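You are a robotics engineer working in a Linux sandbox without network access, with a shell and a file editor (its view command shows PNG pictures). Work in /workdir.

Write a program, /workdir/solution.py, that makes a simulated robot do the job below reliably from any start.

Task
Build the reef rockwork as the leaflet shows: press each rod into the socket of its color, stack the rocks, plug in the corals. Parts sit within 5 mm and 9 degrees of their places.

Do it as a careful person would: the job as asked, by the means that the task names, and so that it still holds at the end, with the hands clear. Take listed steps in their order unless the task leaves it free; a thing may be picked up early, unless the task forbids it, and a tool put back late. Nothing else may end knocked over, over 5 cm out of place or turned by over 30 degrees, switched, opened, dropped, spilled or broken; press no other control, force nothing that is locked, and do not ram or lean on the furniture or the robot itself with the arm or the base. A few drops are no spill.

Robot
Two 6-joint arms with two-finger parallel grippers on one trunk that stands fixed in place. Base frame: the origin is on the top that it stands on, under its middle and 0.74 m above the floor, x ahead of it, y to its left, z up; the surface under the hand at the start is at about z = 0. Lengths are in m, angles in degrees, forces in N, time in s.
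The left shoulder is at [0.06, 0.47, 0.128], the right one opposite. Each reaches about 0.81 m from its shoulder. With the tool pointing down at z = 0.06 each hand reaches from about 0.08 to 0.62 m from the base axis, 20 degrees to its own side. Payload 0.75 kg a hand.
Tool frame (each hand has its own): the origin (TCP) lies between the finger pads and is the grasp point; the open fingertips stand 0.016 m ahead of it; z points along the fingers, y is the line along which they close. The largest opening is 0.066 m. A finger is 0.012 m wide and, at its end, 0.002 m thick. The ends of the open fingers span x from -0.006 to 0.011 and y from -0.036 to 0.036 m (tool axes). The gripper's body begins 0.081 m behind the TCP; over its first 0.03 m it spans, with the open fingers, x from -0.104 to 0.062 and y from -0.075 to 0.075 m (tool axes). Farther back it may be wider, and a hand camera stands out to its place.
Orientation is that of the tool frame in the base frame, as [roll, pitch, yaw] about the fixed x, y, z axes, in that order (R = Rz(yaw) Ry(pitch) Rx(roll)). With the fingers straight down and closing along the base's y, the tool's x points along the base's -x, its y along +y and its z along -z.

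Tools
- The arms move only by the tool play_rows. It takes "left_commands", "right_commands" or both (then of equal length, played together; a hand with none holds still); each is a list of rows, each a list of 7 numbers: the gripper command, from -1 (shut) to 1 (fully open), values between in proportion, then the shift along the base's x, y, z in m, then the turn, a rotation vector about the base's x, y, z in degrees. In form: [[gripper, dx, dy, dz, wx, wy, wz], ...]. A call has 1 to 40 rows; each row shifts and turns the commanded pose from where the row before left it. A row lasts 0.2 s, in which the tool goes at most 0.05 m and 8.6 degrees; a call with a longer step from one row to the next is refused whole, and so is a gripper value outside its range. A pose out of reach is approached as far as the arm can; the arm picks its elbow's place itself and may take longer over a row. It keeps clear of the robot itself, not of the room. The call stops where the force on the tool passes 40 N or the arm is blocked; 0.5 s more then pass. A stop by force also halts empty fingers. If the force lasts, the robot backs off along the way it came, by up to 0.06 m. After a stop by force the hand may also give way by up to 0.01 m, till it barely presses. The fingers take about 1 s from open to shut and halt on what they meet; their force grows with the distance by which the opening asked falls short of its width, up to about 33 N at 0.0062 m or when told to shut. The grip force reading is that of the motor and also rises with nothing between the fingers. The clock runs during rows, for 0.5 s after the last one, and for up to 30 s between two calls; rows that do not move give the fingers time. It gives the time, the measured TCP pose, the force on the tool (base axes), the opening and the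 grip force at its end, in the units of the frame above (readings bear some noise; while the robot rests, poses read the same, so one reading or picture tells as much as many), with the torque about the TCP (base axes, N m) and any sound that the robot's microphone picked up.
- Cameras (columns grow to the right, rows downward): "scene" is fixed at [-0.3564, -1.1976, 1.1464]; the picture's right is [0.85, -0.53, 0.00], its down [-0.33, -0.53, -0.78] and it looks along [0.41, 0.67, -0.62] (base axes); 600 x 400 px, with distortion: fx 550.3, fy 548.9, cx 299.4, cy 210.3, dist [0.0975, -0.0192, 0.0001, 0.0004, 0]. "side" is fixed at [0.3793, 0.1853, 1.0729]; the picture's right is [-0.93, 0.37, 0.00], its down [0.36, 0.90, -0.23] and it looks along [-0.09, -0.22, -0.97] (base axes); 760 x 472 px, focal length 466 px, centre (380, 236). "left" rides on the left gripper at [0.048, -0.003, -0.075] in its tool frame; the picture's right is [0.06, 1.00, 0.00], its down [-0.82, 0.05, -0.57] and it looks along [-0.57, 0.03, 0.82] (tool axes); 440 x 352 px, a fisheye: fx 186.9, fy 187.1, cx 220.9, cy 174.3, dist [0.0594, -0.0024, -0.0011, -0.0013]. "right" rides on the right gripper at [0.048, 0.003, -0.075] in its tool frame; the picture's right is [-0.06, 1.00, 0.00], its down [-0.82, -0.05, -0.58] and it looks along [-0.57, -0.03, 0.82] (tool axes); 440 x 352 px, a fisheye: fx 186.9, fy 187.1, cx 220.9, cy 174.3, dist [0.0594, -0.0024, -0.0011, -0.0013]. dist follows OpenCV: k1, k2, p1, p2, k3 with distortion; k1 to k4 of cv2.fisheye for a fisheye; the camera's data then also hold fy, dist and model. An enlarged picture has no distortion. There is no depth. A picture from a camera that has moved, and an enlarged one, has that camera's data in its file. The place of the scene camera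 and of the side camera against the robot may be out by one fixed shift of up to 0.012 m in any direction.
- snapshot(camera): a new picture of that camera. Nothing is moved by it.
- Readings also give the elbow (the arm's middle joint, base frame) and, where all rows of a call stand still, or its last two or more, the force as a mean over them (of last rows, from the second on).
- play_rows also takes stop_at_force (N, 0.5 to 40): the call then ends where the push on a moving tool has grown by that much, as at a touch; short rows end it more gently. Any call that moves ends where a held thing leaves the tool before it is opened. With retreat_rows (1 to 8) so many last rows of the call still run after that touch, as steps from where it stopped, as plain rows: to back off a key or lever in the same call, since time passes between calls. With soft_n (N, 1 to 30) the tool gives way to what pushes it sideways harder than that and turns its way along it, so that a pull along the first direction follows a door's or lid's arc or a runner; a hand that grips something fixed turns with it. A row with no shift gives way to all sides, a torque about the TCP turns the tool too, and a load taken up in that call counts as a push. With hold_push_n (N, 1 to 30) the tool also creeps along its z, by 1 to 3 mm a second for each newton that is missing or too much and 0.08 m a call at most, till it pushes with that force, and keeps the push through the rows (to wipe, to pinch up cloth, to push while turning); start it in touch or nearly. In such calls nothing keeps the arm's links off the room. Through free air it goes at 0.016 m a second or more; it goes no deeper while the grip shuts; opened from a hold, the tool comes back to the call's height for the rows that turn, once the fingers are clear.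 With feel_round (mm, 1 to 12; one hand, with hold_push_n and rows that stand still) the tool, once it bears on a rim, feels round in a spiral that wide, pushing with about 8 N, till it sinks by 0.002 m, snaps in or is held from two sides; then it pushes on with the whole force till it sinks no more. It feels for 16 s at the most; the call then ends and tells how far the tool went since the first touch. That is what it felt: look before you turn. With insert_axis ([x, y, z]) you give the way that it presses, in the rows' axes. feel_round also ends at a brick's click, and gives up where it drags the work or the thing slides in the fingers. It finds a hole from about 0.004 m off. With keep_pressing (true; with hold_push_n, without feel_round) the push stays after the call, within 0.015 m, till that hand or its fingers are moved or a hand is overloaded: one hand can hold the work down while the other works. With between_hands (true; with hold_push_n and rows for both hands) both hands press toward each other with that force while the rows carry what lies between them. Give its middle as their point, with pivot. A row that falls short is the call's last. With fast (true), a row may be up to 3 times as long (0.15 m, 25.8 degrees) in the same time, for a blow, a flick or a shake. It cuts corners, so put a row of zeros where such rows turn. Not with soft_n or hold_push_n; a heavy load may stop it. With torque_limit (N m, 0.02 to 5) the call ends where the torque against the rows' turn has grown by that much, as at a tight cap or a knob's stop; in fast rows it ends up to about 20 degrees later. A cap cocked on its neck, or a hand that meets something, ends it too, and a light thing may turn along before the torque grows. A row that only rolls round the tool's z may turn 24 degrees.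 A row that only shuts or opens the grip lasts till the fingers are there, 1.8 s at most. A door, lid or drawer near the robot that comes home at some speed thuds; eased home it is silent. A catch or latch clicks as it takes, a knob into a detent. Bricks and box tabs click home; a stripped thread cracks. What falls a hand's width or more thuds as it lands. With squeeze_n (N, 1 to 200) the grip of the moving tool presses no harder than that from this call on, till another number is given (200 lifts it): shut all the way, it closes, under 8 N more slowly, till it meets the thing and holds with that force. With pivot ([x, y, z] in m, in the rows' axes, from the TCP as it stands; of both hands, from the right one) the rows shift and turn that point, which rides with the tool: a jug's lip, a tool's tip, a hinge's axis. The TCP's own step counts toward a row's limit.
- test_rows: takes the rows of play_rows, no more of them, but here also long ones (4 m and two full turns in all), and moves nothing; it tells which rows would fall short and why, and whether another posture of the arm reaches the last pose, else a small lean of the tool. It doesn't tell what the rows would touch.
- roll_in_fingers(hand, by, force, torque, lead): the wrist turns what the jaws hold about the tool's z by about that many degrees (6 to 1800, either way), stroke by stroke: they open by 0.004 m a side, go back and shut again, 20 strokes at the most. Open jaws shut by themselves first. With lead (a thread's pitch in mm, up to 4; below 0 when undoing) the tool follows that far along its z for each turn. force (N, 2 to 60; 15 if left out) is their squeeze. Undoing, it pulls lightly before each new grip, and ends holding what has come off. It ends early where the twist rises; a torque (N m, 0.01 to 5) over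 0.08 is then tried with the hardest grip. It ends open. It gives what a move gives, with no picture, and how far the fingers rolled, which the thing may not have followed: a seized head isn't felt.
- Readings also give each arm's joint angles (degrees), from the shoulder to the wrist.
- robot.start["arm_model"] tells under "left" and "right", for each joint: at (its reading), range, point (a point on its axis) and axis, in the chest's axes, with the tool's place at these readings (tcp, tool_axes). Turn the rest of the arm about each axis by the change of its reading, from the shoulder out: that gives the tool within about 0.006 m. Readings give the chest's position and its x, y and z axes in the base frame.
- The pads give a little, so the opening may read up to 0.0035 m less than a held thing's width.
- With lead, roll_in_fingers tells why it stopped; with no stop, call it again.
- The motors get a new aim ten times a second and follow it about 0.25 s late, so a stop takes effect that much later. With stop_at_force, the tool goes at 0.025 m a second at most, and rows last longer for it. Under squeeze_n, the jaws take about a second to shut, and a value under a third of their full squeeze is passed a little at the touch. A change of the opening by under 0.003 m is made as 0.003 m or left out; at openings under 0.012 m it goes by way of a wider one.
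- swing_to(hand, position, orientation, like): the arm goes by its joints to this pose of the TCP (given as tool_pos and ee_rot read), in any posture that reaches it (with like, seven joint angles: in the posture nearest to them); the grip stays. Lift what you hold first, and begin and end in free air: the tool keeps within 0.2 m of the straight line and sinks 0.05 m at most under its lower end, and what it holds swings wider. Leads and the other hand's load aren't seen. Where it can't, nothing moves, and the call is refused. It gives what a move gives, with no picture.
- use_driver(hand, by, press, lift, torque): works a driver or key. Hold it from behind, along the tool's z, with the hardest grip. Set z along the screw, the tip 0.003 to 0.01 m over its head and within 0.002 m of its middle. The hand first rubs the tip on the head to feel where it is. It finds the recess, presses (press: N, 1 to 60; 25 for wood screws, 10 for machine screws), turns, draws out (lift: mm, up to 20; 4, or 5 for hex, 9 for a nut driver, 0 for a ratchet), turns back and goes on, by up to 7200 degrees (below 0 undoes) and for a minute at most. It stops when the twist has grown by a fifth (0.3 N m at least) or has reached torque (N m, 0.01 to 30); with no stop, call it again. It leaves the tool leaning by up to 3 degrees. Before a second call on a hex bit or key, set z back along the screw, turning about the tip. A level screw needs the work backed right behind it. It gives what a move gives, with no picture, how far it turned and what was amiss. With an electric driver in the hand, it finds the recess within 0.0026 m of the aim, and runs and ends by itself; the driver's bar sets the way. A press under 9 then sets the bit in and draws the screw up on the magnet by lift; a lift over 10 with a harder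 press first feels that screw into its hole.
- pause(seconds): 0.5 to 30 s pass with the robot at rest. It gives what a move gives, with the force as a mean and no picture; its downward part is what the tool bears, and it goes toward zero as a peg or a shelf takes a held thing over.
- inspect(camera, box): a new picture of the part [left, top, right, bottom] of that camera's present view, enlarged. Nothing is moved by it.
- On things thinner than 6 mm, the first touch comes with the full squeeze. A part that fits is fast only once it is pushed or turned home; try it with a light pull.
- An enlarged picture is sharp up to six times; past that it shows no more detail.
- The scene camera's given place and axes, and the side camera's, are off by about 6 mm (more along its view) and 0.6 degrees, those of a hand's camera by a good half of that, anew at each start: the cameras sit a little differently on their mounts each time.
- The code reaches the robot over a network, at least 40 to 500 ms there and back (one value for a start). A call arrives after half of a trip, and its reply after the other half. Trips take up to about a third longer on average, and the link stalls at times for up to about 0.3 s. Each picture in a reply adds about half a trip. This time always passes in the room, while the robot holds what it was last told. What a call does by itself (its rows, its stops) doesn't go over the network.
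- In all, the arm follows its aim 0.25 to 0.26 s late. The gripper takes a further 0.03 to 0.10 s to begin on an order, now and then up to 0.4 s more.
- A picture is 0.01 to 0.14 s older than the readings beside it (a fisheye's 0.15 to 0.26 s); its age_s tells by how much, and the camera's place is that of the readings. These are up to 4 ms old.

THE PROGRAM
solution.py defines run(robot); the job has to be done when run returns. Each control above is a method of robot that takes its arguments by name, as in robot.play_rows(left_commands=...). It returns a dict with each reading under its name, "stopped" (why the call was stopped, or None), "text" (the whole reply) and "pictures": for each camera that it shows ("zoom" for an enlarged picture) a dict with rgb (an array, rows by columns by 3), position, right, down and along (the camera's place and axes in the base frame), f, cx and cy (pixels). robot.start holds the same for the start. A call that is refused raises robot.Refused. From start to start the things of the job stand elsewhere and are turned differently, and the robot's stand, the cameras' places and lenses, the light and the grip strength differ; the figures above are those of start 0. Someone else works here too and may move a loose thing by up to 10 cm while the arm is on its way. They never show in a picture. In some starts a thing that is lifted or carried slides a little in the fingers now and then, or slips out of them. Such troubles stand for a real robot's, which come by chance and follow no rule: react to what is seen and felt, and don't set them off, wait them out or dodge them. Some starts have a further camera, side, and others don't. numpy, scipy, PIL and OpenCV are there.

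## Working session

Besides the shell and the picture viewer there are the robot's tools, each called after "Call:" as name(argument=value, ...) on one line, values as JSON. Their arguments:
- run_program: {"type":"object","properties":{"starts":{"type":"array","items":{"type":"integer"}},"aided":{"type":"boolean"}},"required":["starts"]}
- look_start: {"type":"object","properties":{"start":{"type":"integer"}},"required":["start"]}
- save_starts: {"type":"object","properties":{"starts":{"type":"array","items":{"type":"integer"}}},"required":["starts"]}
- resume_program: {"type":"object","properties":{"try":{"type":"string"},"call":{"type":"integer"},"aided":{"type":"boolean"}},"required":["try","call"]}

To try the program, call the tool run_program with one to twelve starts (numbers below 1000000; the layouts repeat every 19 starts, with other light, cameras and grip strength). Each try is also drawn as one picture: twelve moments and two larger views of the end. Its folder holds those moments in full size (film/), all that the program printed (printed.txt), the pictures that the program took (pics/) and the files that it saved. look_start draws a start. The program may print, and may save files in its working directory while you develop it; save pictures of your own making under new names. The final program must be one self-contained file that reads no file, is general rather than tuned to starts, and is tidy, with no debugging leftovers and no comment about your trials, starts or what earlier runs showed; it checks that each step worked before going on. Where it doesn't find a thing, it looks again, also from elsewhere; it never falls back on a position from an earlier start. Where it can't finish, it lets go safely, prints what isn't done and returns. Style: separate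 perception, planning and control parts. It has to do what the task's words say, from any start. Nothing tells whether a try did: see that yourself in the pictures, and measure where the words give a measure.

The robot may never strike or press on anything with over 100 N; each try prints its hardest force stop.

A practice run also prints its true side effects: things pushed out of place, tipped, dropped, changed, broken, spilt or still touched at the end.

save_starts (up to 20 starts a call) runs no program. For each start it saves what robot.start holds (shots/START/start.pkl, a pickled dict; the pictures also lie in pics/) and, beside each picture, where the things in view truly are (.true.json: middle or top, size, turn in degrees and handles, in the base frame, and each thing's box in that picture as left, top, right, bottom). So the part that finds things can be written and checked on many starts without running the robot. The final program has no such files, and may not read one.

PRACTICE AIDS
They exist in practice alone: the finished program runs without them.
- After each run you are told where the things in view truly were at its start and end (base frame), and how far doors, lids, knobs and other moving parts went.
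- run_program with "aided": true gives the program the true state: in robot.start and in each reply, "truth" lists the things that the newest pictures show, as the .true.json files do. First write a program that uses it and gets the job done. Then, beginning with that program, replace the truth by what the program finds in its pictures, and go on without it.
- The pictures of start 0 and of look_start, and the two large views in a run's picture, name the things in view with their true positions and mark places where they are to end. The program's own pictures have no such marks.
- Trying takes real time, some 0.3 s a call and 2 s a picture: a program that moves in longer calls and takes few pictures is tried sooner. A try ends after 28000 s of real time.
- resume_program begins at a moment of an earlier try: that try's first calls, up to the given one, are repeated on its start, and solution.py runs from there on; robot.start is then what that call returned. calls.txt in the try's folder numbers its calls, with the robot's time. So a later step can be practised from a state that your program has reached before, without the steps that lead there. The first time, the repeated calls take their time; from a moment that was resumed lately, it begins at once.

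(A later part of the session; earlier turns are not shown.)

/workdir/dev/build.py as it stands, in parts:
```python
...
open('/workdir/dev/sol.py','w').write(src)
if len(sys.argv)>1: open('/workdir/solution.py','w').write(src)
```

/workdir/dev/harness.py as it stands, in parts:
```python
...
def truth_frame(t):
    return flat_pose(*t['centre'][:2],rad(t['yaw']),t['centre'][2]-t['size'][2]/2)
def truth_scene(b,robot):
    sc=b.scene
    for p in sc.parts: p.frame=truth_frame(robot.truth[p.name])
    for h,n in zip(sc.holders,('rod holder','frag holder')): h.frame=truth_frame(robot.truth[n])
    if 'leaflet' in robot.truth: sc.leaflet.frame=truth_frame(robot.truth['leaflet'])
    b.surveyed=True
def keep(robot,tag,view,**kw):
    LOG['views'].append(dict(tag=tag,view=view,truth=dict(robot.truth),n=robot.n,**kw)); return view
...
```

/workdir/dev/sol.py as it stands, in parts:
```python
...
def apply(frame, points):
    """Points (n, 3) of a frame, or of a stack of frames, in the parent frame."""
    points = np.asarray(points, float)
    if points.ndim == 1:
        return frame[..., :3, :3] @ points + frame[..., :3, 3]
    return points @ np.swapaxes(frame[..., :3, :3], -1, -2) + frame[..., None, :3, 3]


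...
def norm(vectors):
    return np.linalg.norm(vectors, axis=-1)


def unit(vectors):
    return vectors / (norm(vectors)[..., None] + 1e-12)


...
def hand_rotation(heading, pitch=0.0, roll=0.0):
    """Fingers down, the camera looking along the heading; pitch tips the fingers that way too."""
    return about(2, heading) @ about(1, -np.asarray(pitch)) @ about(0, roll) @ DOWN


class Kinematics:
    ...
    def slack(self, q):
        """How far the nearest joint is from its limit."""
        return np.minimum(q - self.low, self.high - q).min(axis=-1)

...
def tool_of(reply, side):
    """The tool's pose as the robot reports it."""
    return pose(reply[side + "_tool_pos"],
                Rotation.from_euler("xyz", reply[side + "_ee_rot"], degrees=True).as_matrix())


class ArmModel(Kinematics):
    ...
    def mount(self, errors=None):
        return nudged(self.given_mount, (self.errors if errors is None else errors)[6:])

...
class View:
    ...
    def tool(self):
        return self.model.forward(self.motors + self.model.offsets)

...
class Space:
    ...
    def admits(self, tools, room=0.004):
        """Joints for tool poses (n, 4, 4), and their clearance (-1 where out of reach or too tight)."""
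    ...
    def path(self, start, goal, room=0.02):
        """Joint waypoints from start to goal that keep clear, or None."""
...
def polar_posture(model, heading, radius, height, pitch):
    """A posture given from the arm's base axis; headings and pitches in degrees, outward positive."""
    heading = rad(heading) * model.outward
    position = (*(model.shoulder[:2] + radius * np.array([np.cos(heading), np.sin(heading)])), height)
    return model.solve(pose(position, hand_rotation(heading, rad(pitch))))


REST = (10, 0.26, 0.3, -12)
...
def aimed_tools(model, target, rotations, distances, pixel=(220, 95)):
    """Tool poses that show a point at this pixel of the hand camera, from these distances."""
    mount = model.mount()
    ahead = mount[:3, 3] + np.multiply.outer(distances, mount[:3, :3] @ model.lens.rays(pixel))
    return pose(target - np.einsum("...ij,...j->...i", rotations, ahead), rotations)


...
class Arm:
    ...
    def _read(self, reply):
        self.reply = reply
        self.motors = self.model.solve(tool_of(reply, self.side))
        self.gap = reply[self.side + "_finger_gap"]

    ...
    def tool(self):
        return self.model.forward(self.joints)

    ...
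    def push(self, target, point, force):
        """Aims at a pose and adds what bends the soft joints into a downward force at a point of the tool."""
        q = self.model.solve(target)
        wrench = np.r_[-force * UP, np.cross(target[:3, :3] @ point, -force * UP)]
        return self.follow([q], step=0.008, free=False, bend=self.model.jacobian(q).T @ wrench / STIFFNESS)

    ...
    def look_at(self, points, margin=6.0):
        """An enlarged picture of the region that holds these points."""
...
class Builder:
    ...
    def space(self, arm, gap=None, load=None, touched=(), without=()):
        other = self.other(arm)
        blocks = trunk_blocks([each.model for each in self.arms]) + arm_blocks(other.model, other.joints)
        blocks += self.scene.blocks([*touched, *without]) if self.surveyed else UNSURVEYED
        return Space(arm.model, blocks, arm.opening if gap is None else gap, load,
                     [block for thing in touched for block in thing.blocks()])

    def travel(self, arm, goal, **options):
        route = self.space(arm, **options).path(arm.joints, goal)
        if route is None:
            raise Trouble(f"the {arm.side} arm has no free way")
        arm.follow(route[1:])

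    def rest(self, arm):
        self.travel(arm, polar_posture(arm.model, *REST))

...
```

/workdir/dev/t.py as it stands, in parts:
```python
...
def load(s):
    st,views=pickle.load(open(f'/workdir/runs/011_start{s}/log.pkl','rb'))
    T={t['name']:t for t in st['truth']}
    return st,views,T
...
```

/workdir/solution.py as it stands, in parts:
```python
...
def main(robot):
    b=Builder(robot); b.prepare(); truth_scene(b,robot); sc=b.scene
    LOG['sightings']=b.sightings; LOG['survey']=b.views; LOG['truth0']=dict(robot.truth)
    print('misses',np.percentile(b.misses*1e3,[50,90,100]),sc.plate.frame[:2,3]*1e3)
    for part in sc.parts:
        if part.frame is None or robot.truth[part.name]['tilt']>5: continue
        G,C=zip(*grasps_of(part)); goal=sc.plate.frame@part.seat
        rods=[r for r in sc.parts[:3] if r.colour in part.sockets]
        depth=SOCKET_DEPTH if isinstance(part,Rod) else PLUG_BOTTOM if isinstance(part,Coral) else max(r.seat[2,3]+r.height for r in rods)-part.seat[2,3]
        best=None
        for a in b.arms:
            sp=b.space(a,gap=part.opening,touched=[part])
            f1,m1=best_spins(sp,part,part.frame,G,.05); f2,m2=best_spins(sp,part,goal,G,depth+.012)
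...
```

Call:
run_program(starts=[334], aided=true)

```text
start 334: the program ran to its end; ended at 878 s after 463 calls; force stops 1, the hardest at 42 N; side effects: none; picture: runs/016_start334/film.png
truly, at the start (base frame, m): rock base plate middle [0.241, 0.089, 0.009], turned -82.0 degrees; white rock middle [0.407, -0.002, 0.021], turned 14.0 degrees; beige rock middle [0.067, -0.233, 0.021], turned 47.0 degrees; purple rock middle [0.109, -0.132, 0.025], turned 16.0 degrees; pink rock middle [0.378, 0.109, 0.016], turned -59.0 degrees; grey rock middle [0.465, 0.4, 0.018], turned -29.0 degrees; long arch rock middle [0.334, 0.354, 0.015], turned -92.0 degrees; teal staghorn coral middle [0.448, -0.135, 0.028], turned -1.0 degrees; orange polyp coral middle [0.392, -0.249, 0.019], turned -107.0 degrees; green brain coral middle [0.255, -0.418, 0.022], turned -1.0 degrees; orange rod middle [0.201, 0.364, 0.06], turned -104.0 degrees; yellow rod middle [0.188, 0.311, 0.044], turned -104.0 degrees; green rod middle [0.215, 0.418, 0.051], turned -104.0 degrees; rod holder middle [0.201, 0.364, 0.014], turned -104.0 degrees; frag holder middle [0.33, -0.24, 0.014], turned -90.0 degrees; leaflet middle [0.612, 0.093, 0.133], turned -84.0 degrees
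truly, at the end (base frame, m): rock base plate middle [0.24, 0.089, 0.009], turned -82.0 degrees; white rock middle [0.226, 0.182, 0.039], turned -83.0 degrees; beige rock middle [0.067, -0.233, 0.021], turned 47.0 degrees; purple rock middle [0.254, -0.015, 0.043], turned -85.0 degrees; pink rock middle [0.228, 0.181, 0.108], turned -83.0 degrees; grey rock middle [0.253, -0.014, 0.086], turned -80.0 degrees; long arch rock middle [0.235, 0.129, 0.073], turned -82.0 degrees; teal staghorn coral middle [0.228, 0.179, 0.143], turned -20.0 degrees; orange polyp coral middle [0.392, -0.249, 0.019], turned -107.0 degrees; green brain coral middle [0.253, -0.015, 0.113], turned -97.0 degrees; orange rod middle [0.227, 0.183, 0.056], turned -117.0 degrees; yellow rod middle [0.242, 0.074, 0.04], turned -130.0 degrees; green rod middle [0.254, -0.015, 0.047], turned -171.0 degrees; rod holder middle [0.199, 0.361, 0.014], turned -105.0 degrees; frag holder middle [0.33, -0.24, 0.014], turned -90.0 degrees
1.1 0.5 1.1)['stops so far: 1, the hardest at 42 N'] 4:14(-1.0 0.3 1.0)['stops so far: 1, the hardest at 42 N'] 8:18(-1.0 0.2 0.9)['stops so far: 1, the hardest at 42 N']
   end [2.23 0.92 3.  ] 6 -1.0
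grey rock left 10 5.6 call 361
 pre [-10.14   5.88] 0.74 gap 0.0473 inhand [ 0.65 -2.2   0.15] [-0.1  -0.22  0.24] 0.52
 hover truth-est [ 2.57 -4.18 -1.13] 1 1
   0:0(0.5 -0.1 20.8)['stops so far: 1, the hardest at 42 N'] 0:2(0.2 -0.0 18.4)['stops so far: 1, the hardest at 42 N'] 0:5(0.0 -0.0 18.2)['stops so far: 1, the hardest at 42 N'] .. 4:0(-0.6 1.0 8.3)['stops so far: 1, the hardest at 42 N'] 4:4(-0.5 1.5 2.5)['stops so far: 1, the hardest at 42 N'] 4:12(0.2 1.3 1.4)['stops so far: 1, the hardest at 42 N'] 4:12(0.2 1.1 1.3)['stops so far: 1, the hardest at 42 N'] 8:15(0.0 1.0 1.3)['stops so far: 1, the hardest at 42 N']
   end [-0.78  1.51 -0.  ] 0 0.0
teal staghorn coral left 5 3.6 call 393
 pre [0.45 5.29] 0.78 gap 0.0244 inhand [2.29 3.53 0.43] [-0.    0.18 -0.01] 0.46
 hover truth-est [ 0.83 -3.66 -0.76] 0 61
   0:2(-0.8 -0.5 11.9)['stops so far: 1, the hardest at 42 N'] 0:4(-0.3 -0.6 9.2)['stops so far: 1, the hardest at 42 N'] 0:6(0.5 -2.0 9.0)['stops so far: 1, the hardest at 42 N'] .. 4:10(0.6 -0.3 7.1)['stops so far: 1, the hardest at 42 N'] 8:12(0.9 0.0 6.0)['stops so far: 1, the hardest at 42 N'] 8:14(0.8 -0.2 5.7)['stops so far: 1, the hardest at 42 N'] 12:15(1.4 0.8 3.1)['stops so far: 1, the hardest at 42 N'] 12:19(1.3 0.2 3.0)['stops so far: 1, the hardest at 42 N'] 16:22(1.0 0.1 2.9)['stops so far: 1, the hardest at 42 N'] 20:25(1.1 0.5 2.7)['stops so far: 1, the hardest at 42 N']
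   end [3.22 0.78 4.5 ] 4 62.0
orange polyp coral left 0 -inf call 427
green brain coral right 1 4.7 call 427
 pre [1.36 3.06] 0.43 gap 0.0241 inhand [-0.94  3.95  0.03] [-0.03 -0.01 -0.29] 0.5
 hover truth-est [ 1.5  -1.78 -0.49] 3 -15
   0:-0(-0.7 -0.1 11.0)['stops so far: 1, the hardest at 42 N'] 0:0(-0.4 0.3 8.2)['stops so far: 1, the hardest at 42 N'] 0:1(-0.8 0.7 7.9)['stops so far: 1, the hardest at 42 N'] .. 8:8(-1.0 0.3 7.2)['stops so far: 1, the hardest at 42 N'] 12:6(-1.1 0.2 7.2)['stops so far: 1, the hardest at 42 N'] 16:10(-1.2 0.1 5.5)['stops so far: 1, the hardest at 42 N'] 16:11(-1.1 0.1 3.8)['stops so far: 1, the hardest at 42 N'] 16:10(-1.4 -0.6 0.9)['stops so far: 1, the hardest at 42 N'] 16:14(-1.4 -0.4 0.0)['stops so far: 1, the hardest at 42 N'] 20:18(-1.3 -0.3 0.0)['stops so far: 1, the hardest at 42 N']
   end [-0.2 -1.6 -0.5] 2 -15.0
```

```bash
cd /workdir; sed "s/\['stops so far[^]]*\]//g" runs/016_start334/printed.txt | head -48
```

```text
misses [0.19 0.42 0.51] [238.06  92.38]
orange rod left 2 5.9 call 68
 pre [-7.16  3.17] 0.76 gap 0.0084 inhand [-0.12 -2.79 -0.28] [ 1.08  0.28 -3.51] 0.55
 hover truth-est [ 2.82 -2.03 -1.22] 2 -62
   0:1(-0.8 -0.0 10.9) 0:1(-1.5 -0.5 6.3) 0:1(-1.3 -0.9 1.7) .. 20:24(-0.9 0.9 -42.6) 20:23(-0.8 0.8 -45.5) 20:23(-1.0 1.0 -47.8) 20:23(-1.0 1.0 -50.1) 20:23(-0.8 1.0 -52.8) 20:31(-0.9 0.8 -55.1) 20:6(-0.3 1.4 -54.9)
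   end [0.11 0.21 0.  ] 0 -34.0
yellow rod left 2 5.8 call 122
 pre [-7.21  1.51] 0.7 gap 0.0084 inhand [ 0.31 -2.74 -0.8 ] [ 0.05  0.23 -0.13] 0.74
 hover truth-est [ 3.96 -3.31 -0.49] 1 -62
   0:4(-0.1 0.3 11.1) 0:9(0.4 -1.0 10.5) 4:12(0.3 -1.5 10.4) .. 20:23(-2.4 0.7 -9.5) 20:23(-2.6 0.5 -12.1) 20:23(-2.8 0.5 -15.1) 20:22(-2.8 0.5 -17.9) 20:23(-2.8 0.4 -21.0) 20:30(-2.8 0.4 -22.4) 20:34(-2.9 0.4 -22.4)
   end [-0.86  0.03  0.  ] 0 -47.0
green rod left 1 5.7 call 162
 pre [-10.1   -1.46] 0.85 gap 0.0084 inhand [ 0.32 -0.99 -0.23] [-0.01  0.14  0.02] 0.68
 hover truth-est [ 2.11 -2.6   0.06] 1 -92
   0:0(-1.3 -0.8 10.4) 0:2(-1.0 -0.5 7.5) 0:1(-1.2 -0.6 4.8) .. 20:22(-2.0 1.1 -29.6) 20:23(-2.1 1.0 -32.0) 20:22(-2.1 1.2 -34.3) 20:23(-2.2 1.3 -36.4) 20:22(-2.1 1.2 -38.6) 20:27(-1.9 1.2 -39.8) 20:26(-2.0 1.2 -39.8)
   end [-0.06 -0.61  0.  ] 0 -89.0
white rock left 13 4.2 call 215
 pre [-4.52  4.42] 0.68 gap 0.0552 inhand [1.15 0.08 0.32] [ 0.05 -0.17 -0.18] 0.45
 hover truth-est [ 4.63 -5.88 -0.94] 1 1
   0:-0(-0.4 -0.6 87.8) 0:7(-0.4 -1.4 86.7) 0:6(-0.4 -2.3 86.7) .. 4:1(-3.9 2.3 12.4) 4:-0(-3.8 2.5 6.2) 4:3(-3.5 1.7 1.6) 4:14(-3.3 1.2 0.2) 4:15(-3.2 0.8 -0.6) 8:16(-3.2 0.9 -1.6) 8:17(-3.2 0.8 -2.1)
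   end [-0.17 -1.77  0.  ] 0 0.0
beige rock left 0 -inf call 260
purple rock right 4 5.1 call 260
 pre [-0.49  1.48] 0.87 gap 0.0507 inhand [ 0.37 -0.49 -0.22] [ 0.03 -0.17 -0.23] 0.63
 hover truth-est [ 2.59 -3.46 -0.12] 2 -1
   0:0(0.2 -1.0 66.8) 0:0(0.1 -0.2 64.4) 0:0(0.3 0.3 61.2) .. 0:1(-0.7 1.0 16.5) 0:1(-0.1 1.0 7.2) 0:1(-0.8 0.5 5.6) 0:2(-0.8 0.5 5.3) 4:1(-1.4 -0.2 1.0) 4:9(-1.4 0.2 0.3) 8:11(-1.5 0.5 0.3)
   end [-0.06 -0.61 -0.  ] 0 -2.0
long arch rock left 25 4.7 call 299
 pre [-7.27  4.72] 0.29 gap 0.0277 inhand [-1.06  0.65  1.55] [-0.02  0.3   0.25] 0.22
 hover truth-est [ 3.46 -4.05  0.71] 0 -1
   0:1(-0.9 -0.4 42.7) 0:-0(-1.2 -0.6 38.8) 0:0(-1.4 -0.5 27.5) .. 0:1(-1.1 -0.3 15.2) 0:-1(-1.4 -0.3 3.3) 0:-0(-1.4 0.1 -0.5) 0:8(-1.3 -0.2 -1.4) 4:14(-1.5 -0.4 -1.5) 8:15(-1.8 -0.5 -1.6)
   end [-0.45 -0.37 -3.  ] 6 0.0
pink rock left 7 5.8 call 333
 pre [-5.82  6.06] 0.81 gap 0.0468 inhand [-0.25 -0.44  0.07] [-0.04 -0.07  0.03] 0.52
 hover truth-est [ 5.41 -4.17 -1.53] 0 1
   0:1(-0.1 -0.3 14.7) 0:1(-0.8 -0.2 11.0) 0:1(-1.1 -0.1 7.8) .. 0:2(-0.4 -0.4 4.7) 0:1(-1.0 0.5 1.8) 0:11(-1.1 0.5 1.1) 4:14(-1.0 0.3 1.0) 8:18(-1.0 0.2 0.9)
   end [2.23 0.92 3.  ] 6 -1.0
grey rock left 10 5.6 call 361
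 pre [-10.14   5.88] 0.74 gap 0.0473 inhand [ 0.65 -2.2   0.15] [-0.1  -0.22  0.24] 0.52
 hover truth-est [ 2.57 -4.18 -1.13] 1 1
   0:0(0.5 -0.1 20.8) 0:2(0.2 -0.0 18.4) 0:5(0.0 -0.0 18.2) .. 4:0(-0.6 1.0 8.3) 4:4(-0.5 1.5 2.5) 4:12(0.2 1.3 1.4) 4:12(0.2 1.1 1.3) 8:15(0.0 1.0 1.3)
   end [-0.78  1.51 -0.  ] 0 0.0
teal staghorn coral left 5 3.6 call 393
 pre [0.45 5.29] 0.78 gap 0.0244 inhand [2.29 3.53 0.43] [-0.    0.18 -0.01] 0.46
 hover truth-est [ 0.83 -3.66 -0.76] 0 61
   0:2(-0.8 -0.5 11.9) 0:4(-0.3 -0.6 9.2) 0:6(0.5 -2.0 9.0) .. 4:10(0.6 -0.3 7.1) 8:12(0.9 0.0 6.0) 8:14(0.8 -0.2 5.7) 12:15(1.4 0.8 3.1) 12:19(1.3 0.2 3.0) 16:22(1.0 0.1 2.9) 20:25(1.1 0.5 2.7)
   end [3.22 0.78 4.5 ] 4 62.0
orange polyp coral left 0 -inf call 427
```

View /workdir/runs/016_start334/film.png

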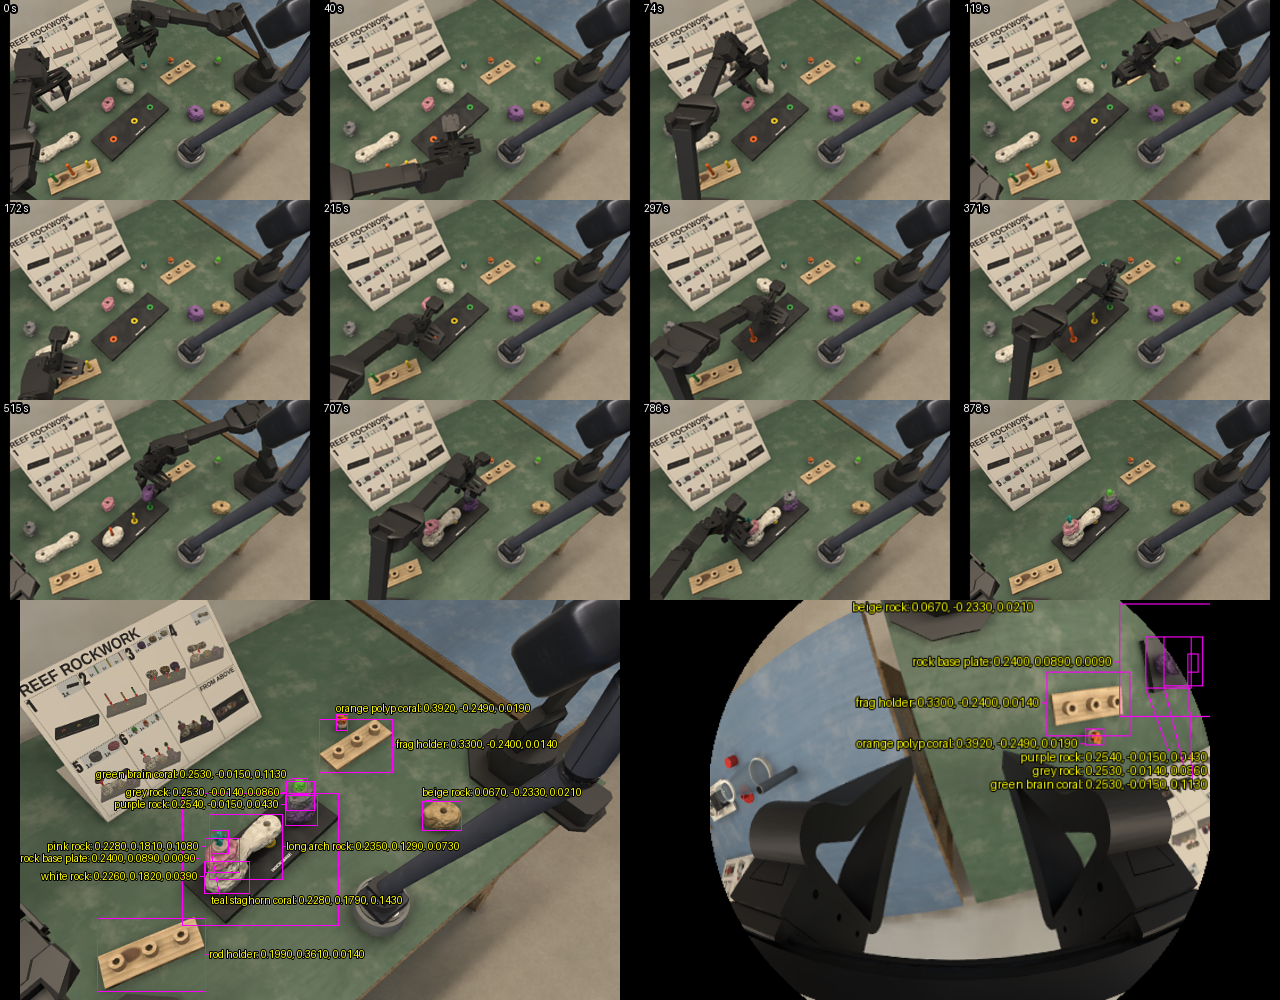

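```bash
cd /workdir
grep -il "click\|sound" runs/016_start334/* 2>/dev/null; grep -i "click\|sound\|thud" runs/016_start334/calls.txt | head -5; cp solution.py dev/exp_crude.py
python3 - <<'E'
s=open('/workdir/solution.py').read()
i=s.index("    for part in sc.parts:")
s=s[:i]+'''    rng=np.random.default_rng(1)
    for a in b.arms:
        m=a.model
        for part in sc.parts[3:]+sc.holders:
            if (part.frame[1,3]>0)!=(a.side=='left'): continue
            N=2500; R=hand_rotation(rng.uniform(-np.pi,np.pi,N),rng.uniform(-.3,1.2,N),rng.uniform(-.4,.4,N))
            d=rng.uniform(.12,.17,N)+(.07 if part.size[0]>.1 else 0)
            tools=aimed_tools(m,part.middle,R,d,(220,90)); q,c=b.space(a).admits(tools,.022); ok=(c>0)&(m.slack(q)>rad(4)); q=q[ok]
            u=unit((tools[ok]@m.mount())[:,:3,3]-part.middle); q=q[u[:,2]>.4]; u=u[u[:,2]>.4]
            if not len(q): continue
            ch=[np.argmax(u[:,2])]
            for i in range(10 if isinstance(part,Rock) else 4): ch.append(np.argmax(norm(u[:,None]-u[ch]).min(1)))
            for k in sorted(ch,key=lambda k:q[k,5]):
                try: b.travel(a,q[k])
                except Trouble as e: print(e); continue
                box=apply(part.frame,np.array(list(itertools.product((-.45,.45),(-.45,.45),(0,1))))*part.size)
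                keep(robot,'shape',a.look_at(box,12),part=part.name,frame=part.frame)
        b.rest(a)
'''
open('/workdir/solution.py','w').write(s)
E
```

```text
runs/016_start334/log.pkl
```

Call:
run_program(starts=[40,61,82,38], aided=true)

```text
start 40: the program ran to its end; ended at 92 s after 47 calls; force stops 0; side effects: none; picture: runs/017_start40/film.png
truly, at the start (base frame, m): rock base plate middle [0.21, -0.106, 0.009], turned -94.0 degrees; white rock middle [0.012, -0.143, 0.021], turned -85.0 degrees; beige rock middle [0.085, -0.332, 0.021], turned 15.0 degrees; purple rock middle [0.374, -0.478, 0.025], turned -82.0 degrees; pink rock middle [0.438, 0.255, 0.016], turned -69.0 degrees; grey rock middle [0.318, 0.11, 0.018], turned -129.0 degrees; long arch rock middle [0.233, 0.162, 0.015], turned -90.0 degrees; teal staghorn coral middle [0.208, -0.572, 0.028], turned -154.0 degrees; orange polyp coral middle [0.198, -0.32, 0.014], turned 49.0 degrees; green brain coral middle [0.373, -0.069, 0.022], turned -9.0 degrees; orange rod middle [0.106, 0.204, 0.06], turned -114.0 degrees; yellow rod middle [0.083, 0.154, 0.044], turned -114.0 degrees; green rod middle [0.128, 0.255, 0.051], turned -114.0 degrees; leaflet middle [0.514, -0.17, 0.133], turned -88.0 degrees; frag holder middle [0.263, -0.39, 0.014], turned -69.0 degrees; rod holder middle [0.106, 0.204, 0.014], turned -114.0 degrees
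truly, at the end (base frame, m): rock base plate middle [0.21, -0.106, 0.009], turned -94.0 degrees; white rock middle [0.012, -0.143, 0.021], turned -85.0 degrees; beige rock middle [0.085, -0.332, 0.021], turned 15.0 degrees; purple rock middle [0.374, -0.478, 0.025], turned -82.0 degrees; pink rock middle [0.438, 0.255, 0.016], turned -69.0 degrees; grey rock middle [0.318, 0.11, 0.018], turned -129.0 degrees; long arch rock middle [0.233, 0.162, 0.015], turned -90.0 degrees; teal staghorn coral middle [0.208, -0.572, 0.028], turned -154.0 degrees; orange polyp coral middle [0.198, -0.32, 0.014], turned 49.0 degrees; green brain coral middle [0.373, -0.069, 0.022], turned -9.0 degrees; orange rod middle [0.106, 0.204, 0.06], turned -114.0 degrees; yellow rod middle [0.083, 0.154, 0.044], turned -114.0 degrees; green rod middle [0.128, 0.255, 0.051], turned -114.0 degrees; leaflet middle [0.514, -0.17, 0.133], turned -88.0 degrees; frag holder middle [0.263, -0.39, 0.014], turned -69.0 degrees
  return _methods._mean(a, axis=axis, dtype=dtype,
  ret = ret.dtype.type(ret / rcount)
Traceback (most recent call last):
  File "solution.py", line 5, in run
    try: main(robot)
         ~~~~^^^^^^^
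  File "solution.py", line 9, in main
    b=Builder(robot); b.prepare(); truth_scene(b,robot); sc=b.scene
                      ~~~~~~~~~^^
  File "/workdir/dev/sol.py", line 1141, in prepare
    plate = plate_through(np.median(rings, axis=0))
  File "/workdir/dev/sol.py", line 680, in plate_through
    yaw = heading_of(rings[-1] - rings[0])
                     ~~~~~^^^^
IndexError: invalid index to scalar variable.

start 61: the program ran to its end; ended at 645 s after 259 calls; force stops 1, the hardest at 44 N; side effects: aq frag holder was pushed out of place; picture: runs/017_start61/film.png
truly, at the start (base frame, m): rock base plate middle [0.248, -0.017, 0.009], turned -93.0 degrees; white rock middle [0.1, -0.294, 0.021], turned -3.0 degrees; beige rock middle [0.235, -0.346, 0.021], turned 14.0 degrees; purple rock middle [0.245, -0.462, 0.025], turned -95.0 degrees; pink rock middle [0.383, 0.012, 0.016], turned 136.0 degrees; grey rock middle [0.494, 0.24, 0.018], turned 8.0 degrees; long arch rock middle [0.298, 0.338, 0.015], turned 92.0 degrees; teal staghorn coral middle [0.336, -0.279, 0.028], turned 11.0 degrees; orange polyp coral middle [0.149, -0.17, 0.019], turned -2.0 degrees; green brain coral middle [0.452, -0.263, 0.022], turned -173.0 degrees; orange rod middle [0.074, 0.195, 0.06], turned -104.0 degrees; yellow rod middle [0.06, 0.142, 0.044], turned -104.0 degrees; green rod middle [0.087, 0.248, 0.051], turned -104.0 degrees; frag holder middle [0.342, -0.376, 0.014], turned -97.0 degrees; rod holder middle [0.074, 0.195, 0.014], turned -104.0 degrees; leaflet middle [0.608, -0.16, 0.133], turned -85.0 degrees
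truly, at the end (base frame, m): rock base plate middle [0.248, -0.017, 0.009], turned -93.0 degrees; white rock middle [0.1, -0.294, 0.021], turned -3.0 degrees; beige rock middle [0.235, -0.346, 0.021], turned 14.0 degrees; purple rock middle [0.245, -0.462, 0.025], turned -95.0 degrees; pink rock middle [0.383, 0.012, 0.016], turned 136.0 degrees; grey rock middle [0.494, 0.24, 0.018], turned 8.0 degrees; long arch rock middle [0.298, 0.338, 0.015], turned 92.0 degrees; teal staghorn coral middle [0.336, -0.279, 0.028], turned 11.0 degrees; orange polyp coral middle [0.149, -0.17, 0.019], turned -2.0 degrees; green brain coral middle [0.452, -0.263, 0.022], turned -173.0 degrees; orange rod middle [0.074, 0.195, 0.06], turned -104.0 degrees; yellow rod middle [0.06, 0.142, 0.044], turned -104.0 degrees; green rod middle [0.087, 0.248, 0.051], turned -104.0 degrees; frag holder middle [0.411, -0.552, 0.014], turned -90.0 degrees
misses [0.15 0.32 0.47] [253.35 -16.26]
the right arm was stopped: stopped in row 15 (right hand): the force on the tool passed its limit at 44 N (the readings are from after the stop); the commanded pose is now the measured one

start 82: the program ran to its end; ended at 631 s after 259 calls; force stops 2, the hardest at 61 N; side effects: none; picture: runs/017_start82/film.png
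truly, at the start (base frame, m): rock base plate middle [0.276, 0.09, 0.009], turned 160.0 degrees; white rock middle [0.166, -0.141, 0.021], turned -14.0 degrees; beige rock middle [0.207, -0.378, 0.021], turned -89.0 degrees; purple rock middle [0.226, -0.464, 0.025], turned -172.0 degrees; pink rock middle [0.402, 0.264, 0.016], turned -136.0 degrees; grey rock middle [0.405, 0.425, 0.018], turned 105.0 degrees; long arch rock middle [0.289, 0.405, 0.015], turned -90.0 degrees; teal staghorn coral middle [0.438, -0.106, 0.028], turned -163.0 degrees; orange polyp coral middle [0.415, -0.23, 0.019], turned 161.0 degrees; green brain coral middle [0.123, -0.343, 0.022], turned -112.0 degrees; orange rod middle [0.178, 0.31, 0.06], turned -120.0 degrees; yellow rod middle [0.15, 0.263, 0.044], turned -120.0 degrees; green rod middle [0.205, 0.358, 0.051], turned -120.0 degrees; frag holder middle [0.35, -0.253, 0.014], turned -119.0 degrees; rod holder middle [0.178, 0.31, 0.014], turned -120.0 degrees; leaflet middle [0.621, 0.018, 0.133], turned -100.0 degrees
truly, at the end (base frame, m): rock base plate middle [0.276, 0.09, 0.009], turned 160.0 degrees; white rock middle [0.166, -0.141, 0.021], turned -14.0 degrees; beige rock middle [0.207, -0.378, 0.021], turned -89.0 degrees; purple rock middle [0.226, -0.464, 0.025], turned -172.0 degrees; pink rock middle [0.402, 0.264, 0.016], turned -136.0 degrees; grey rock middle [0.405, 0.425, 0.018], turned 105.0 degrees; long arch rock middle [0.289, 0.405, 0.015], turned -90.0 degrees; teal staghorn coral middle [0.438, -0.106, 0.028], turned -163.0 degrees; orange polyp coral middle [0.415, -0.23, 0.019], turned 161.0 degrees; green brain coral middle [0.123, -0.343, 0.022], turned -112.0 degrees; orange rod middle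 [0.178, 0.31, 0.06], turned -120.0 degrees; yellow rod middle [0.15, 0.263, 0.044], turned -120.0 degrees; green rod middle [0.205, 0.358, 0.051], turned -120.0 degrees; rod holder middle [0.178, 0.31, 0.014], turned -120.0 degrees; frag holder middle [0.35, -0.253, 0.014], turned -119.0 degrees
misses [0.2  0.51 0.9 ] [272.49  89.36]
the right arm was stopped: stopped in row 17 (right hand): the force on the tool passed its limit at 61 N (the readings are from after the stop); the commanded pose is now the measured one
the right arm was stopped: stopped in row 5 (right hand): the force on the tool passed its limit at 54 N (the readings are from after the stop); the commanded pose is now the measured one

start 38: the program ran to its end; ended at 582 s after 260 calls; force stops 0; side effects: none; picture: runs/017_start38/film.png
truly, at the start (base frame, m): rock base plate middle [0.242, -0.013, 0.009], turned 70.0 degrees; white rock middle [0.56, -0.303, 0.021], turned 79.0 degrees; beige rock middle [0.15, -0.32, 0.021], turned -23.0 degrees; purple rock middle [0.444, -0.369, 0.025], turned -147.0 degrees; pink rock middle [0.074, 0.281, 0.016], turned 34.0 degrees; grey rock middle [0.416, 0.276, 0.018], turned 1.0 degrees; long arch rock middle [0.427, 0.103, 0.015], turned -96.0 degrees; teal staghorn coral middle [0.428, -0.235, 0.028], turned 28.0 degrees; orange polyp coral middle [0.407, -0.14, 0.019], turned -71.0 degrees; green brain coral middle [0.241, -0.299, 0.013], turned -75.0 degrees; orange rod middle [0.267, 0.337, 0.06], turned -95.0 degrees; yellow rod middle [0.262, 0.282, 0.044], turned -95.0 degrees; green rod middle [0.272, 0.391, 0.051], turned -95.0 degrees; frag holder middle [0.311, -0.286, 0.014], turned -93.0 degrees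; leaflet middle [0.582, 0.063, 0.133], turned -88.0 degrees; rod holder middle [0.267, 0.337, 0.014], turned -95.0 degrees
truly, at the end (base frame, m): rock base plate middle [0.242, -0.013, 0.009], turned 70.0 degrees; white rock middle [0.56, -0.303, 0.021], turned 79.0 degrees; beige rock middle [0.15, -0.32, 0.021], turned -23.0 degrees; purple rock middle [0.444, -0.369, 0.025], turned -147.0 degrees; pink rock middle [0.074, 0.281, 0.016], turned 34.0 degrees; grey rock middle [0.416, 0.276, 0.018], turned 1.0 degrees; long arch rock middle [0.427, 0.103, 0.015], turned -96.0 degrees; teal staghorn coral middle [0.428, -0.235, 0.028], turned 28.0 degrees; orange polyp coral middle [0.407, -0.14, 0.019], turned -71.0 degrees; green brain coral middle [0.241, -0.299, 0.013], turned -75.0 degrees; orange rod middle [0.267, 0.337, 0.06], turned -95.0 degrees; yellow rod middle [0.262, 0.282, 0.044], turned -95.0 degrees; green rod middle [0.272, 0.391, 0.051], turned -95.0 degrees; rod holder middle [0.267, 0.337, 0.014], turned -95.0 degrees; frag holder middle [0.311, -0.286, 0.014], turned -93.0 degrees
misses [0.19 0.32 0.45] [244.87 -13.47]
```

```bash
cd /workdir; ls runs/017_start61 runs/017_start61/film; grep -v "play_rows$\|inspect$\|snapshot$" runs/017_start61/calls.txt runs/017_start82/calls.txt | head; cd dev; python3 - <<'E'
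from harness import *
for s in (61,82):
    L=pickle.load(open(f'/workdir/runs/017_start{s}/log.pkl','rb')); V=L['views']
    for a,b in zip(V,V[1:]):
        moved=norm(np.array(a['truth']['frag holder']['centre'])-b['truth']['frag holder']['centre'])>.002
        if b['n']-a['n']>2 or moved:
            print(s,moved,a['n'],b['n'],a['part'],b['part'],np.degrees(a['view'].motors).round(),np.degrees(b['view'].motors).round(),a['view'].tool[:3,3])
E
```

```text
runs/017_start61:
calls.txt
film
film.png
log.pkl
pics
printed.txt
solution.py

runs/017_start61/film:
00_0s.png
01_26s.png
02_57s.png
03_82s.png
04_106s.png
05_141s.png
06_196s.png
07_245s.png
08_312s.png
09_400s.png
10_538s.png
11_645s.png
61 False 112 115 pink rock grey rock [-41.  62.  29. -32.  99. 138.] [ -28.   26.   85.    0.   60. -164.] [0.4  0.04 0.1 ]
61 False 135 138 grey rock holder [ -9.  58.  52. -46. 101. 140.] [-122.   32.   93.   33.  101. -157.] [0.5  0.26 0.07]
61 False 146 149 holder white rock [-65.  47.  71. -24. 116. 141.] [  59.   29.  106.   13.  102. -157.] [0.14 0.13 0.09]
61 False 169 172 white rock beige rock [148.   6. 135. -41.  87. 166.] [  14.   34.   96.   15.  105. -167.] [ 0.04 -0.31  0.09]
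61 False 192 195 beige rock purple rock [ 86.  19. 122. -41.  89. 165.] [ -16.   18.  108.   12.   95. -162.] [ 0.2  -0.31  0.08]
61 False 215 218 purple rock teal staghorn coral [  6.  34.  96.  -7. 108. 166.] [  -6.   -0.  140.   74.   57. -127.] [ 0.29 -0.46  0.08]
61 False 226 229 teal staghorn coral orange polyp coral [ 49.  51.  66. -25. 117. 152.] [  54.   46.   75.   25.  110. -158.] [ 0.35 -0.26  0.08]
61 False 237 240 orange polyp coral green brain coral [ 84.  51.  66. -17. 118. 162.] [   7.   20.  121.   89.   43. -139.] [ 0.15 -0.13  0.08]
61 False 248 251 green brain coral holder [ 54.  49.  71. -51.  93. 127.] [  -3.   21.   86.   23.  126. -162.] [ 0.43 -0.23  0.07]
82 False 90 93 long arch rock pink rock [ -1.  45.  73. -16. 117. 161.] [ -28.   11.  104.   -5.   56. -163.] [0.38 0.41 0.09]
82 False 113 116 pink rock grey rock [-26.  57.  46. -16. 116. 156.] [ -27.   47.   75.   28.  106. -155.] [0.42 0.24 0.07]
82 False 136 139 grey rock holder [-12.  49.  66.   2. 111. 162.] [ -92.   31.   96.   20.  106. -153.] [0.41 0.4  0.07]
82 False 147 150 holder white rock [-39.  40.  83. -15. 113. 151.] [  76.   36.   73.   -2.   99. -155.] [0.25 0.26 0.09]
82 False 170 173 white rock beige rock [ 87.  52.  60. -21. 115. 158.] [   9.   28.  105.   18.   99. -157.] [ 0.15 -0.1   0.08]
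82 False 193 196 beige rock purple rock [ 36.  32.  97.  -4. 105. 161.] [ -54.   14.  123.   30.   91. -163.] [ 0.25 -0.34  0.08]
82 False 216 219 purple rock teal staghorn coral [ 25.  29. 101. -14. 103. 161.] [  49.   40.   68.   -7.   66. -143.] [ 0.28 -0.42  0.09]
82 False 227 230 teal staghorn coral orange polyp coral [ 58.  66.  29. -34. 104. 129.] [  16.   49.   58.   32.  101. -150.] [ 0.42 -0.1   0.08]
82 False 238 241 orange polyp coral green brain coral [ 59.  59.  51. -41. 110. 143.] [  28.   21.  117.   21.   95. -162.] [ 0.39 -0.17  0.08]
82 False 249 252 green brain coral holder [ 75.  22. 109. -18. 102. 131.] [  -9.   55.   90.   74.  125. -105.] [ 0.17 -0.31  0.1 ]
```

View /workdir/runs/017_start61/film.png

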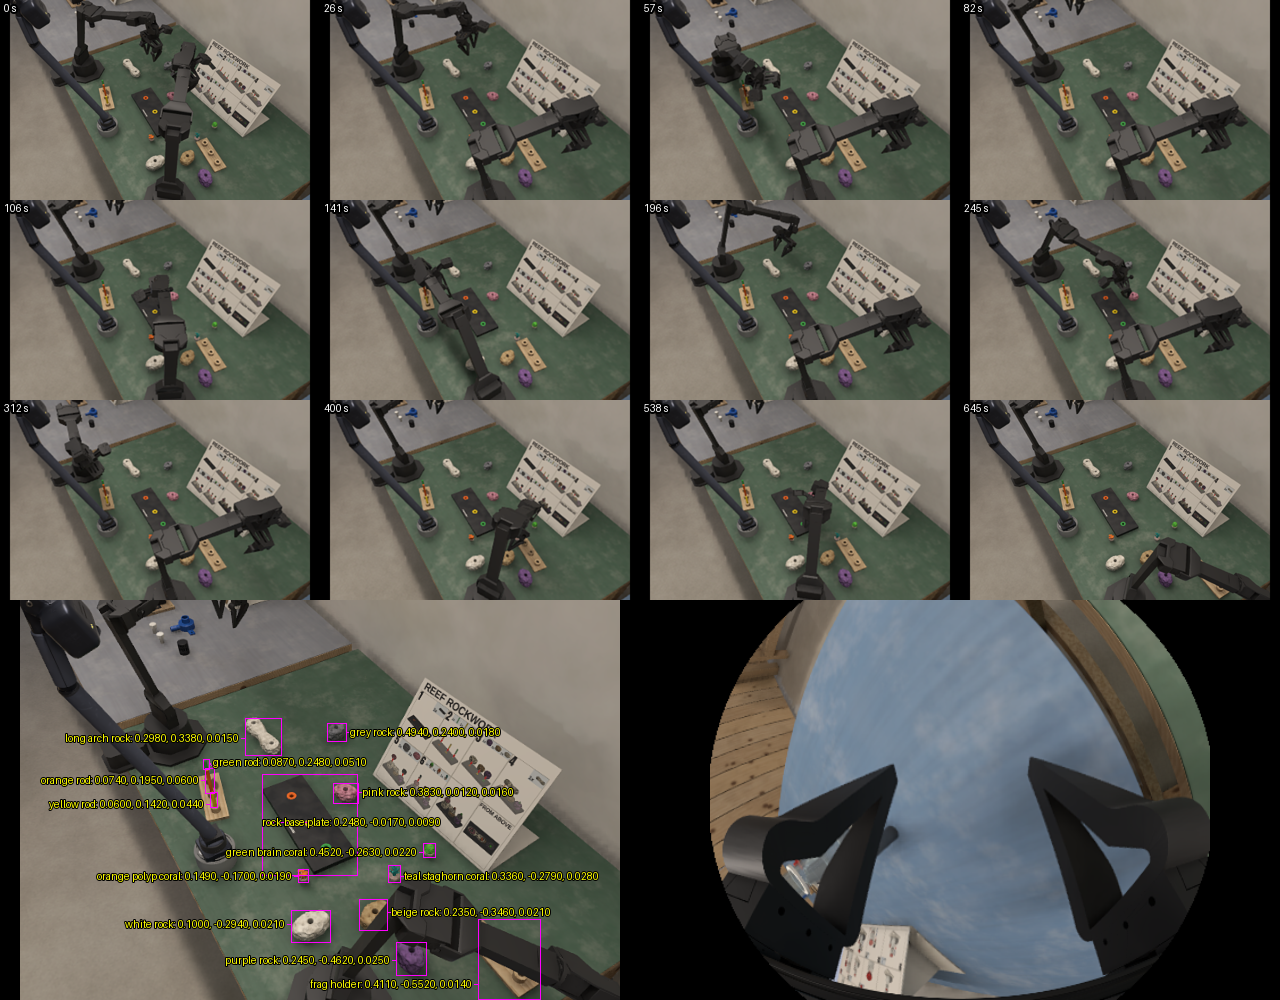

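```bash
cd /workdir/dev; tail -8 ../runs/017_start61/calls.txt;tail -12 ../runs/017_start82/calls.txt; python3 - <<'E'
from harness import *
for s in (61,82):
    L=pickle.load(open(f'/workdir/runs/017_start{s}/log.pkl','rb')); V=L['views']
    for a in V[-6:]: print(s,a['n'],a['part'],np.degrees(a['view'].motors).round(),a['view'].tool[:3,3],a['truth']['frag holder']['centre'])
m=V[-1]['view'].model; print(np.degrees(m.low),np.degrees(m.high))
st=pickle.load(open('/workdir/shots/0/start.pkl','rb')); print(st['arm_model']['right']['range'])
E
```

```text
252 623.4 s play_rows
253 624.1 s inspect
254 628.7 s play_rows
255 629.4 s inspect
256 636.0 s play_rows
257 636.7 s inspect
258 640.7 s play_rows
259 645.1 s play_rows
248 603.8 s play_rows
249 604.5 s inspect
250 612.0 s play_rows
251 613.0 s play_rows
252 613.6 s inspect
253 616.3 s play_rows
254 617.0 s inspect
255 619.8 s play_rows
256 620.5 s inspect
257 624.9 s play_rows
258 626.8 s play_rows
259 631.0 s play_rows
61 246 green brain coral [ 24.  25.  94.   3.  56. 130.] [ 0.43 -0.3   0.06] [0.342, -0.376, 0.014]
61 248 green brain coral [ 54.  49.  71. -51.  93. 127.] [ 0.43 -0.23  0.07] [0.342, -0.376, 0.014]
61 251 holder [  -3.   21.   86.   23.  126. -162.] [ 0.31 -0.42  0.22] [0.342, -0.376, 0.014]
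61 253 holder [ -50.    5.  117.   37.   97. -135.] [ 0.27 -0.53  0.16] [0.342, -0.376, 0.014]
61 255 holder [  57.   -0.   97.   -5.   77. -124.] [ 0.24 -0.21  0.2 ] [0.342, -0.376, 0.014]
61 257 holder [112. -17. 133. -29.  92. 112.] [ 0.11 -0.35  0.13] [0.342, -0.376, 0.014]
82 245 green brain coral [129.   7. 130. -29.  90. 143.] [ 0.07 -0.32  0.1 ] [0.35, -0.253, 0.014]
82 247 green brain coral [114.   5. 128. -22.  92. 146.] [ 0.09 -0.34  0.1 ] [0.35, -0.253, 0.014]
82 249 green brain coral [ 75.  22. 109. -18. 102. 131.] [ 0.17 -0.31  0.1 ] [0.35, -0.253, 0.014]
82 252 holder [  -9.   55.   90.   74.  125. -105.] [ 0.4  -0.37  0.13] [0.35, -0.253, 0.014]
82 254 holder [-11.  43.  65.  58. 112. -96.] [ 0.47 -0.4   0.19] [0.35, -0.253, 0.014]
82 256 holder [ 19.  46.  19.  28. 124. -81.] [ 0.46 -0.26  0.29] [0.35, -0.253, 0.014]
[-171.    -88.77   16.   -115.     14.   -171.  ] [171.    77.23 162.77 115.   122.   171.  ]
[[-175.0, 175.0], [-104.0, 70.0], [0.0, 0.0], [2.0, 178.0], [-175.0, 175.0], [-105.0, 126.0], [-175.0, 175.0]]
```

View /workdir/runs/017_start82/film/11_631s.png

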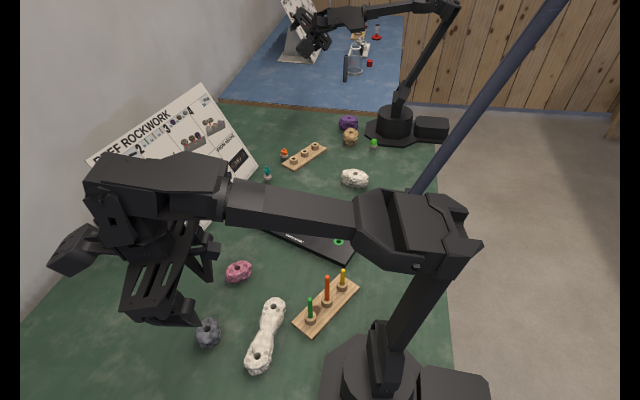

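```bash
cd /workdir; cp solution.py dev/exp_shapes.py; cat > solution.py <<'E'
import sys; sys.path.insert(0,'/workdir/dev')
from harness import *
class R:
    def __init__(s,r,start): s.r=r; s.start=start; s.truth={}
    def play_rows(s,**kw):
        print('TEST',s.r.test_rows(**kw)['text'][:600]); o=s.r.play_rows(**kw); print(o['text'][:500]); return o
def run(robot):
    L=pickle.load(open('/workdir/runs/017_start61/log.pkl','rb')); st=pickle.load(open('/workdir/shots/61/start.pkl','rb'))
    r=R(robot,st); r.truth=L['truth0']; b=Builder(r); o=robot.pause(seconds=.5)
    for a in b.arms:
        a.model=[d['view'].model for d in L['views'] if d['view'].model.side==a.side][0]; a._read(o); a.command=tool_of(o,a.side); a.mark=a.motors; a.aimed=a.tool
    truth_scene(b,r); b.scene.plate.frame=truth_frame(r.truth['rock base plate']); a=b.arms[1]
    print(np.degrees(b.space(a).path(a.joints,polar_posture(a.model,*REST))).round())
    b.rest(a)
E
```

```text
(no output)
```

Call:
resume_program(try="017_start61", call=257)

```text
start 61: the program ran to its end; ended at 643 s after 3 calls; force stops 0; side effects: none; picture: runs/018_start61/film.png
truly, at the start (base frame, m): rock base plate middle [0.248, -0.017, 0.009], turned -93.0 degrees; white rock middle [0.1, -0.294, 0.021], turned -3.0 degrees; beige rock middle [0.235, -0.346, 0.021], turned 14.0 degrees; purple rock middle [0.245, -0.462, 0.025], turned -95.0 degrees; pink rock middle [0.383, 0.012, 0.016], turned 136.0 degrees; grey rock middle [0.494, 0.24, 0.018], turned 8.0 degrees; long arch rock middle [0.298, 0.338, 0.015], turned 92.0 degrees; teal staghorn coral middle [0.336, -0.279, 0.028], turned 11.0 degrees; orange polyp coral middle [0.149, -0.17, 0.019], turned -2.0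 degrees; green brain coral middle [0.452, -0.263, 0.022], turned -173.0 degrees; orange rod middle [0.074, 0.195, 0.06], turned -104.0 degrees; yellow rod middle [0.06, 0.142, 0.044], turned -104.0 degrees; green rod middle [0.087, 0.248, 0.051], turned -104.0 degrees; frag holder middle [0.342, -0.376, 0.014], turned -97.0 degrees; rod holder middle [0.074, 0.195, 0.014], turned -104.0 degrees; leaflet middle [0.608, -0.16, 0.133], turned -85.0 degrees
truly, at the end (base frame, m): rock base plate middle [0.248, -0.017, 0.009], turned -93.0 degrees; white rock middle [0.1, -0.294, 0.021], turned -3.0 degrees; beige rock middle [0.235, -0.346, 0.021], turned 14.0 degrees; purple rock middle [0.245, -0.462, 0.025], turned -95.0 degrees; pink rock middle [0.383, 0.012, 0.016], turned 136.0 degrees; grey rock middle [0.494, 0.24, 0.018], turned 8.0 degrees; long arch rock middle [0.298, 0.338, 0.015], turned 92.0 degrees; teal staghorn coral middle [0.336, -0.279, 0.028], turned 11.0 degrees; orange polyp coral middle [0.149, -0.17, 0.019], turned -2.0 degrees; green brain coral middle [0.452, -0.263, 0.022], turned -173.0 degrees; orange rod middle [0.074, 0.195, 0.06], turned -104.0 degrees; yellow rod middle [0.06, 0.142, 0.044], turned -104.0 degrees; green rod middle [0.087, 0.248, 0.051], turned -104.0 degrees; frag holder middle [0.342, -0.376, 0.014], turned -97.0 degrees
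[[110. -18. 134. -26.  91. 113.]
 [-10.   1.  77.  -0. 114.  -0.]]
TEST every row is in reach
time_s: 643.0
left_tool_pos: [0.3126, 0.5186, 0.3048]
left_ee_rot: [-179.2, -11.0, -171.0]
left_ft_force: [-0.1, -0.5, -1.0]
left_wrist_torque: [0.02, 0.0, -0.02]
left_finger_gap: 0.0659
left_gripper_force: 0.0
left_joint angles: [-11.2, -10.7, 0.0, 87.8, 0.4, 113.9, -2.0]
left_elbow: [0.063, 0.471, 0.4339]
right_tool_pos: [0.3167, -0.5193, 0.2978]
right_ee_rot: [-177.1, -13.9, 170.6]
right_ft_force: [-2.1, 1.5, -2.7]
right_wrist_torque: [-0.02, -0.01, -0.04]
right_finger_gap: 0.0659
right_gripp
```

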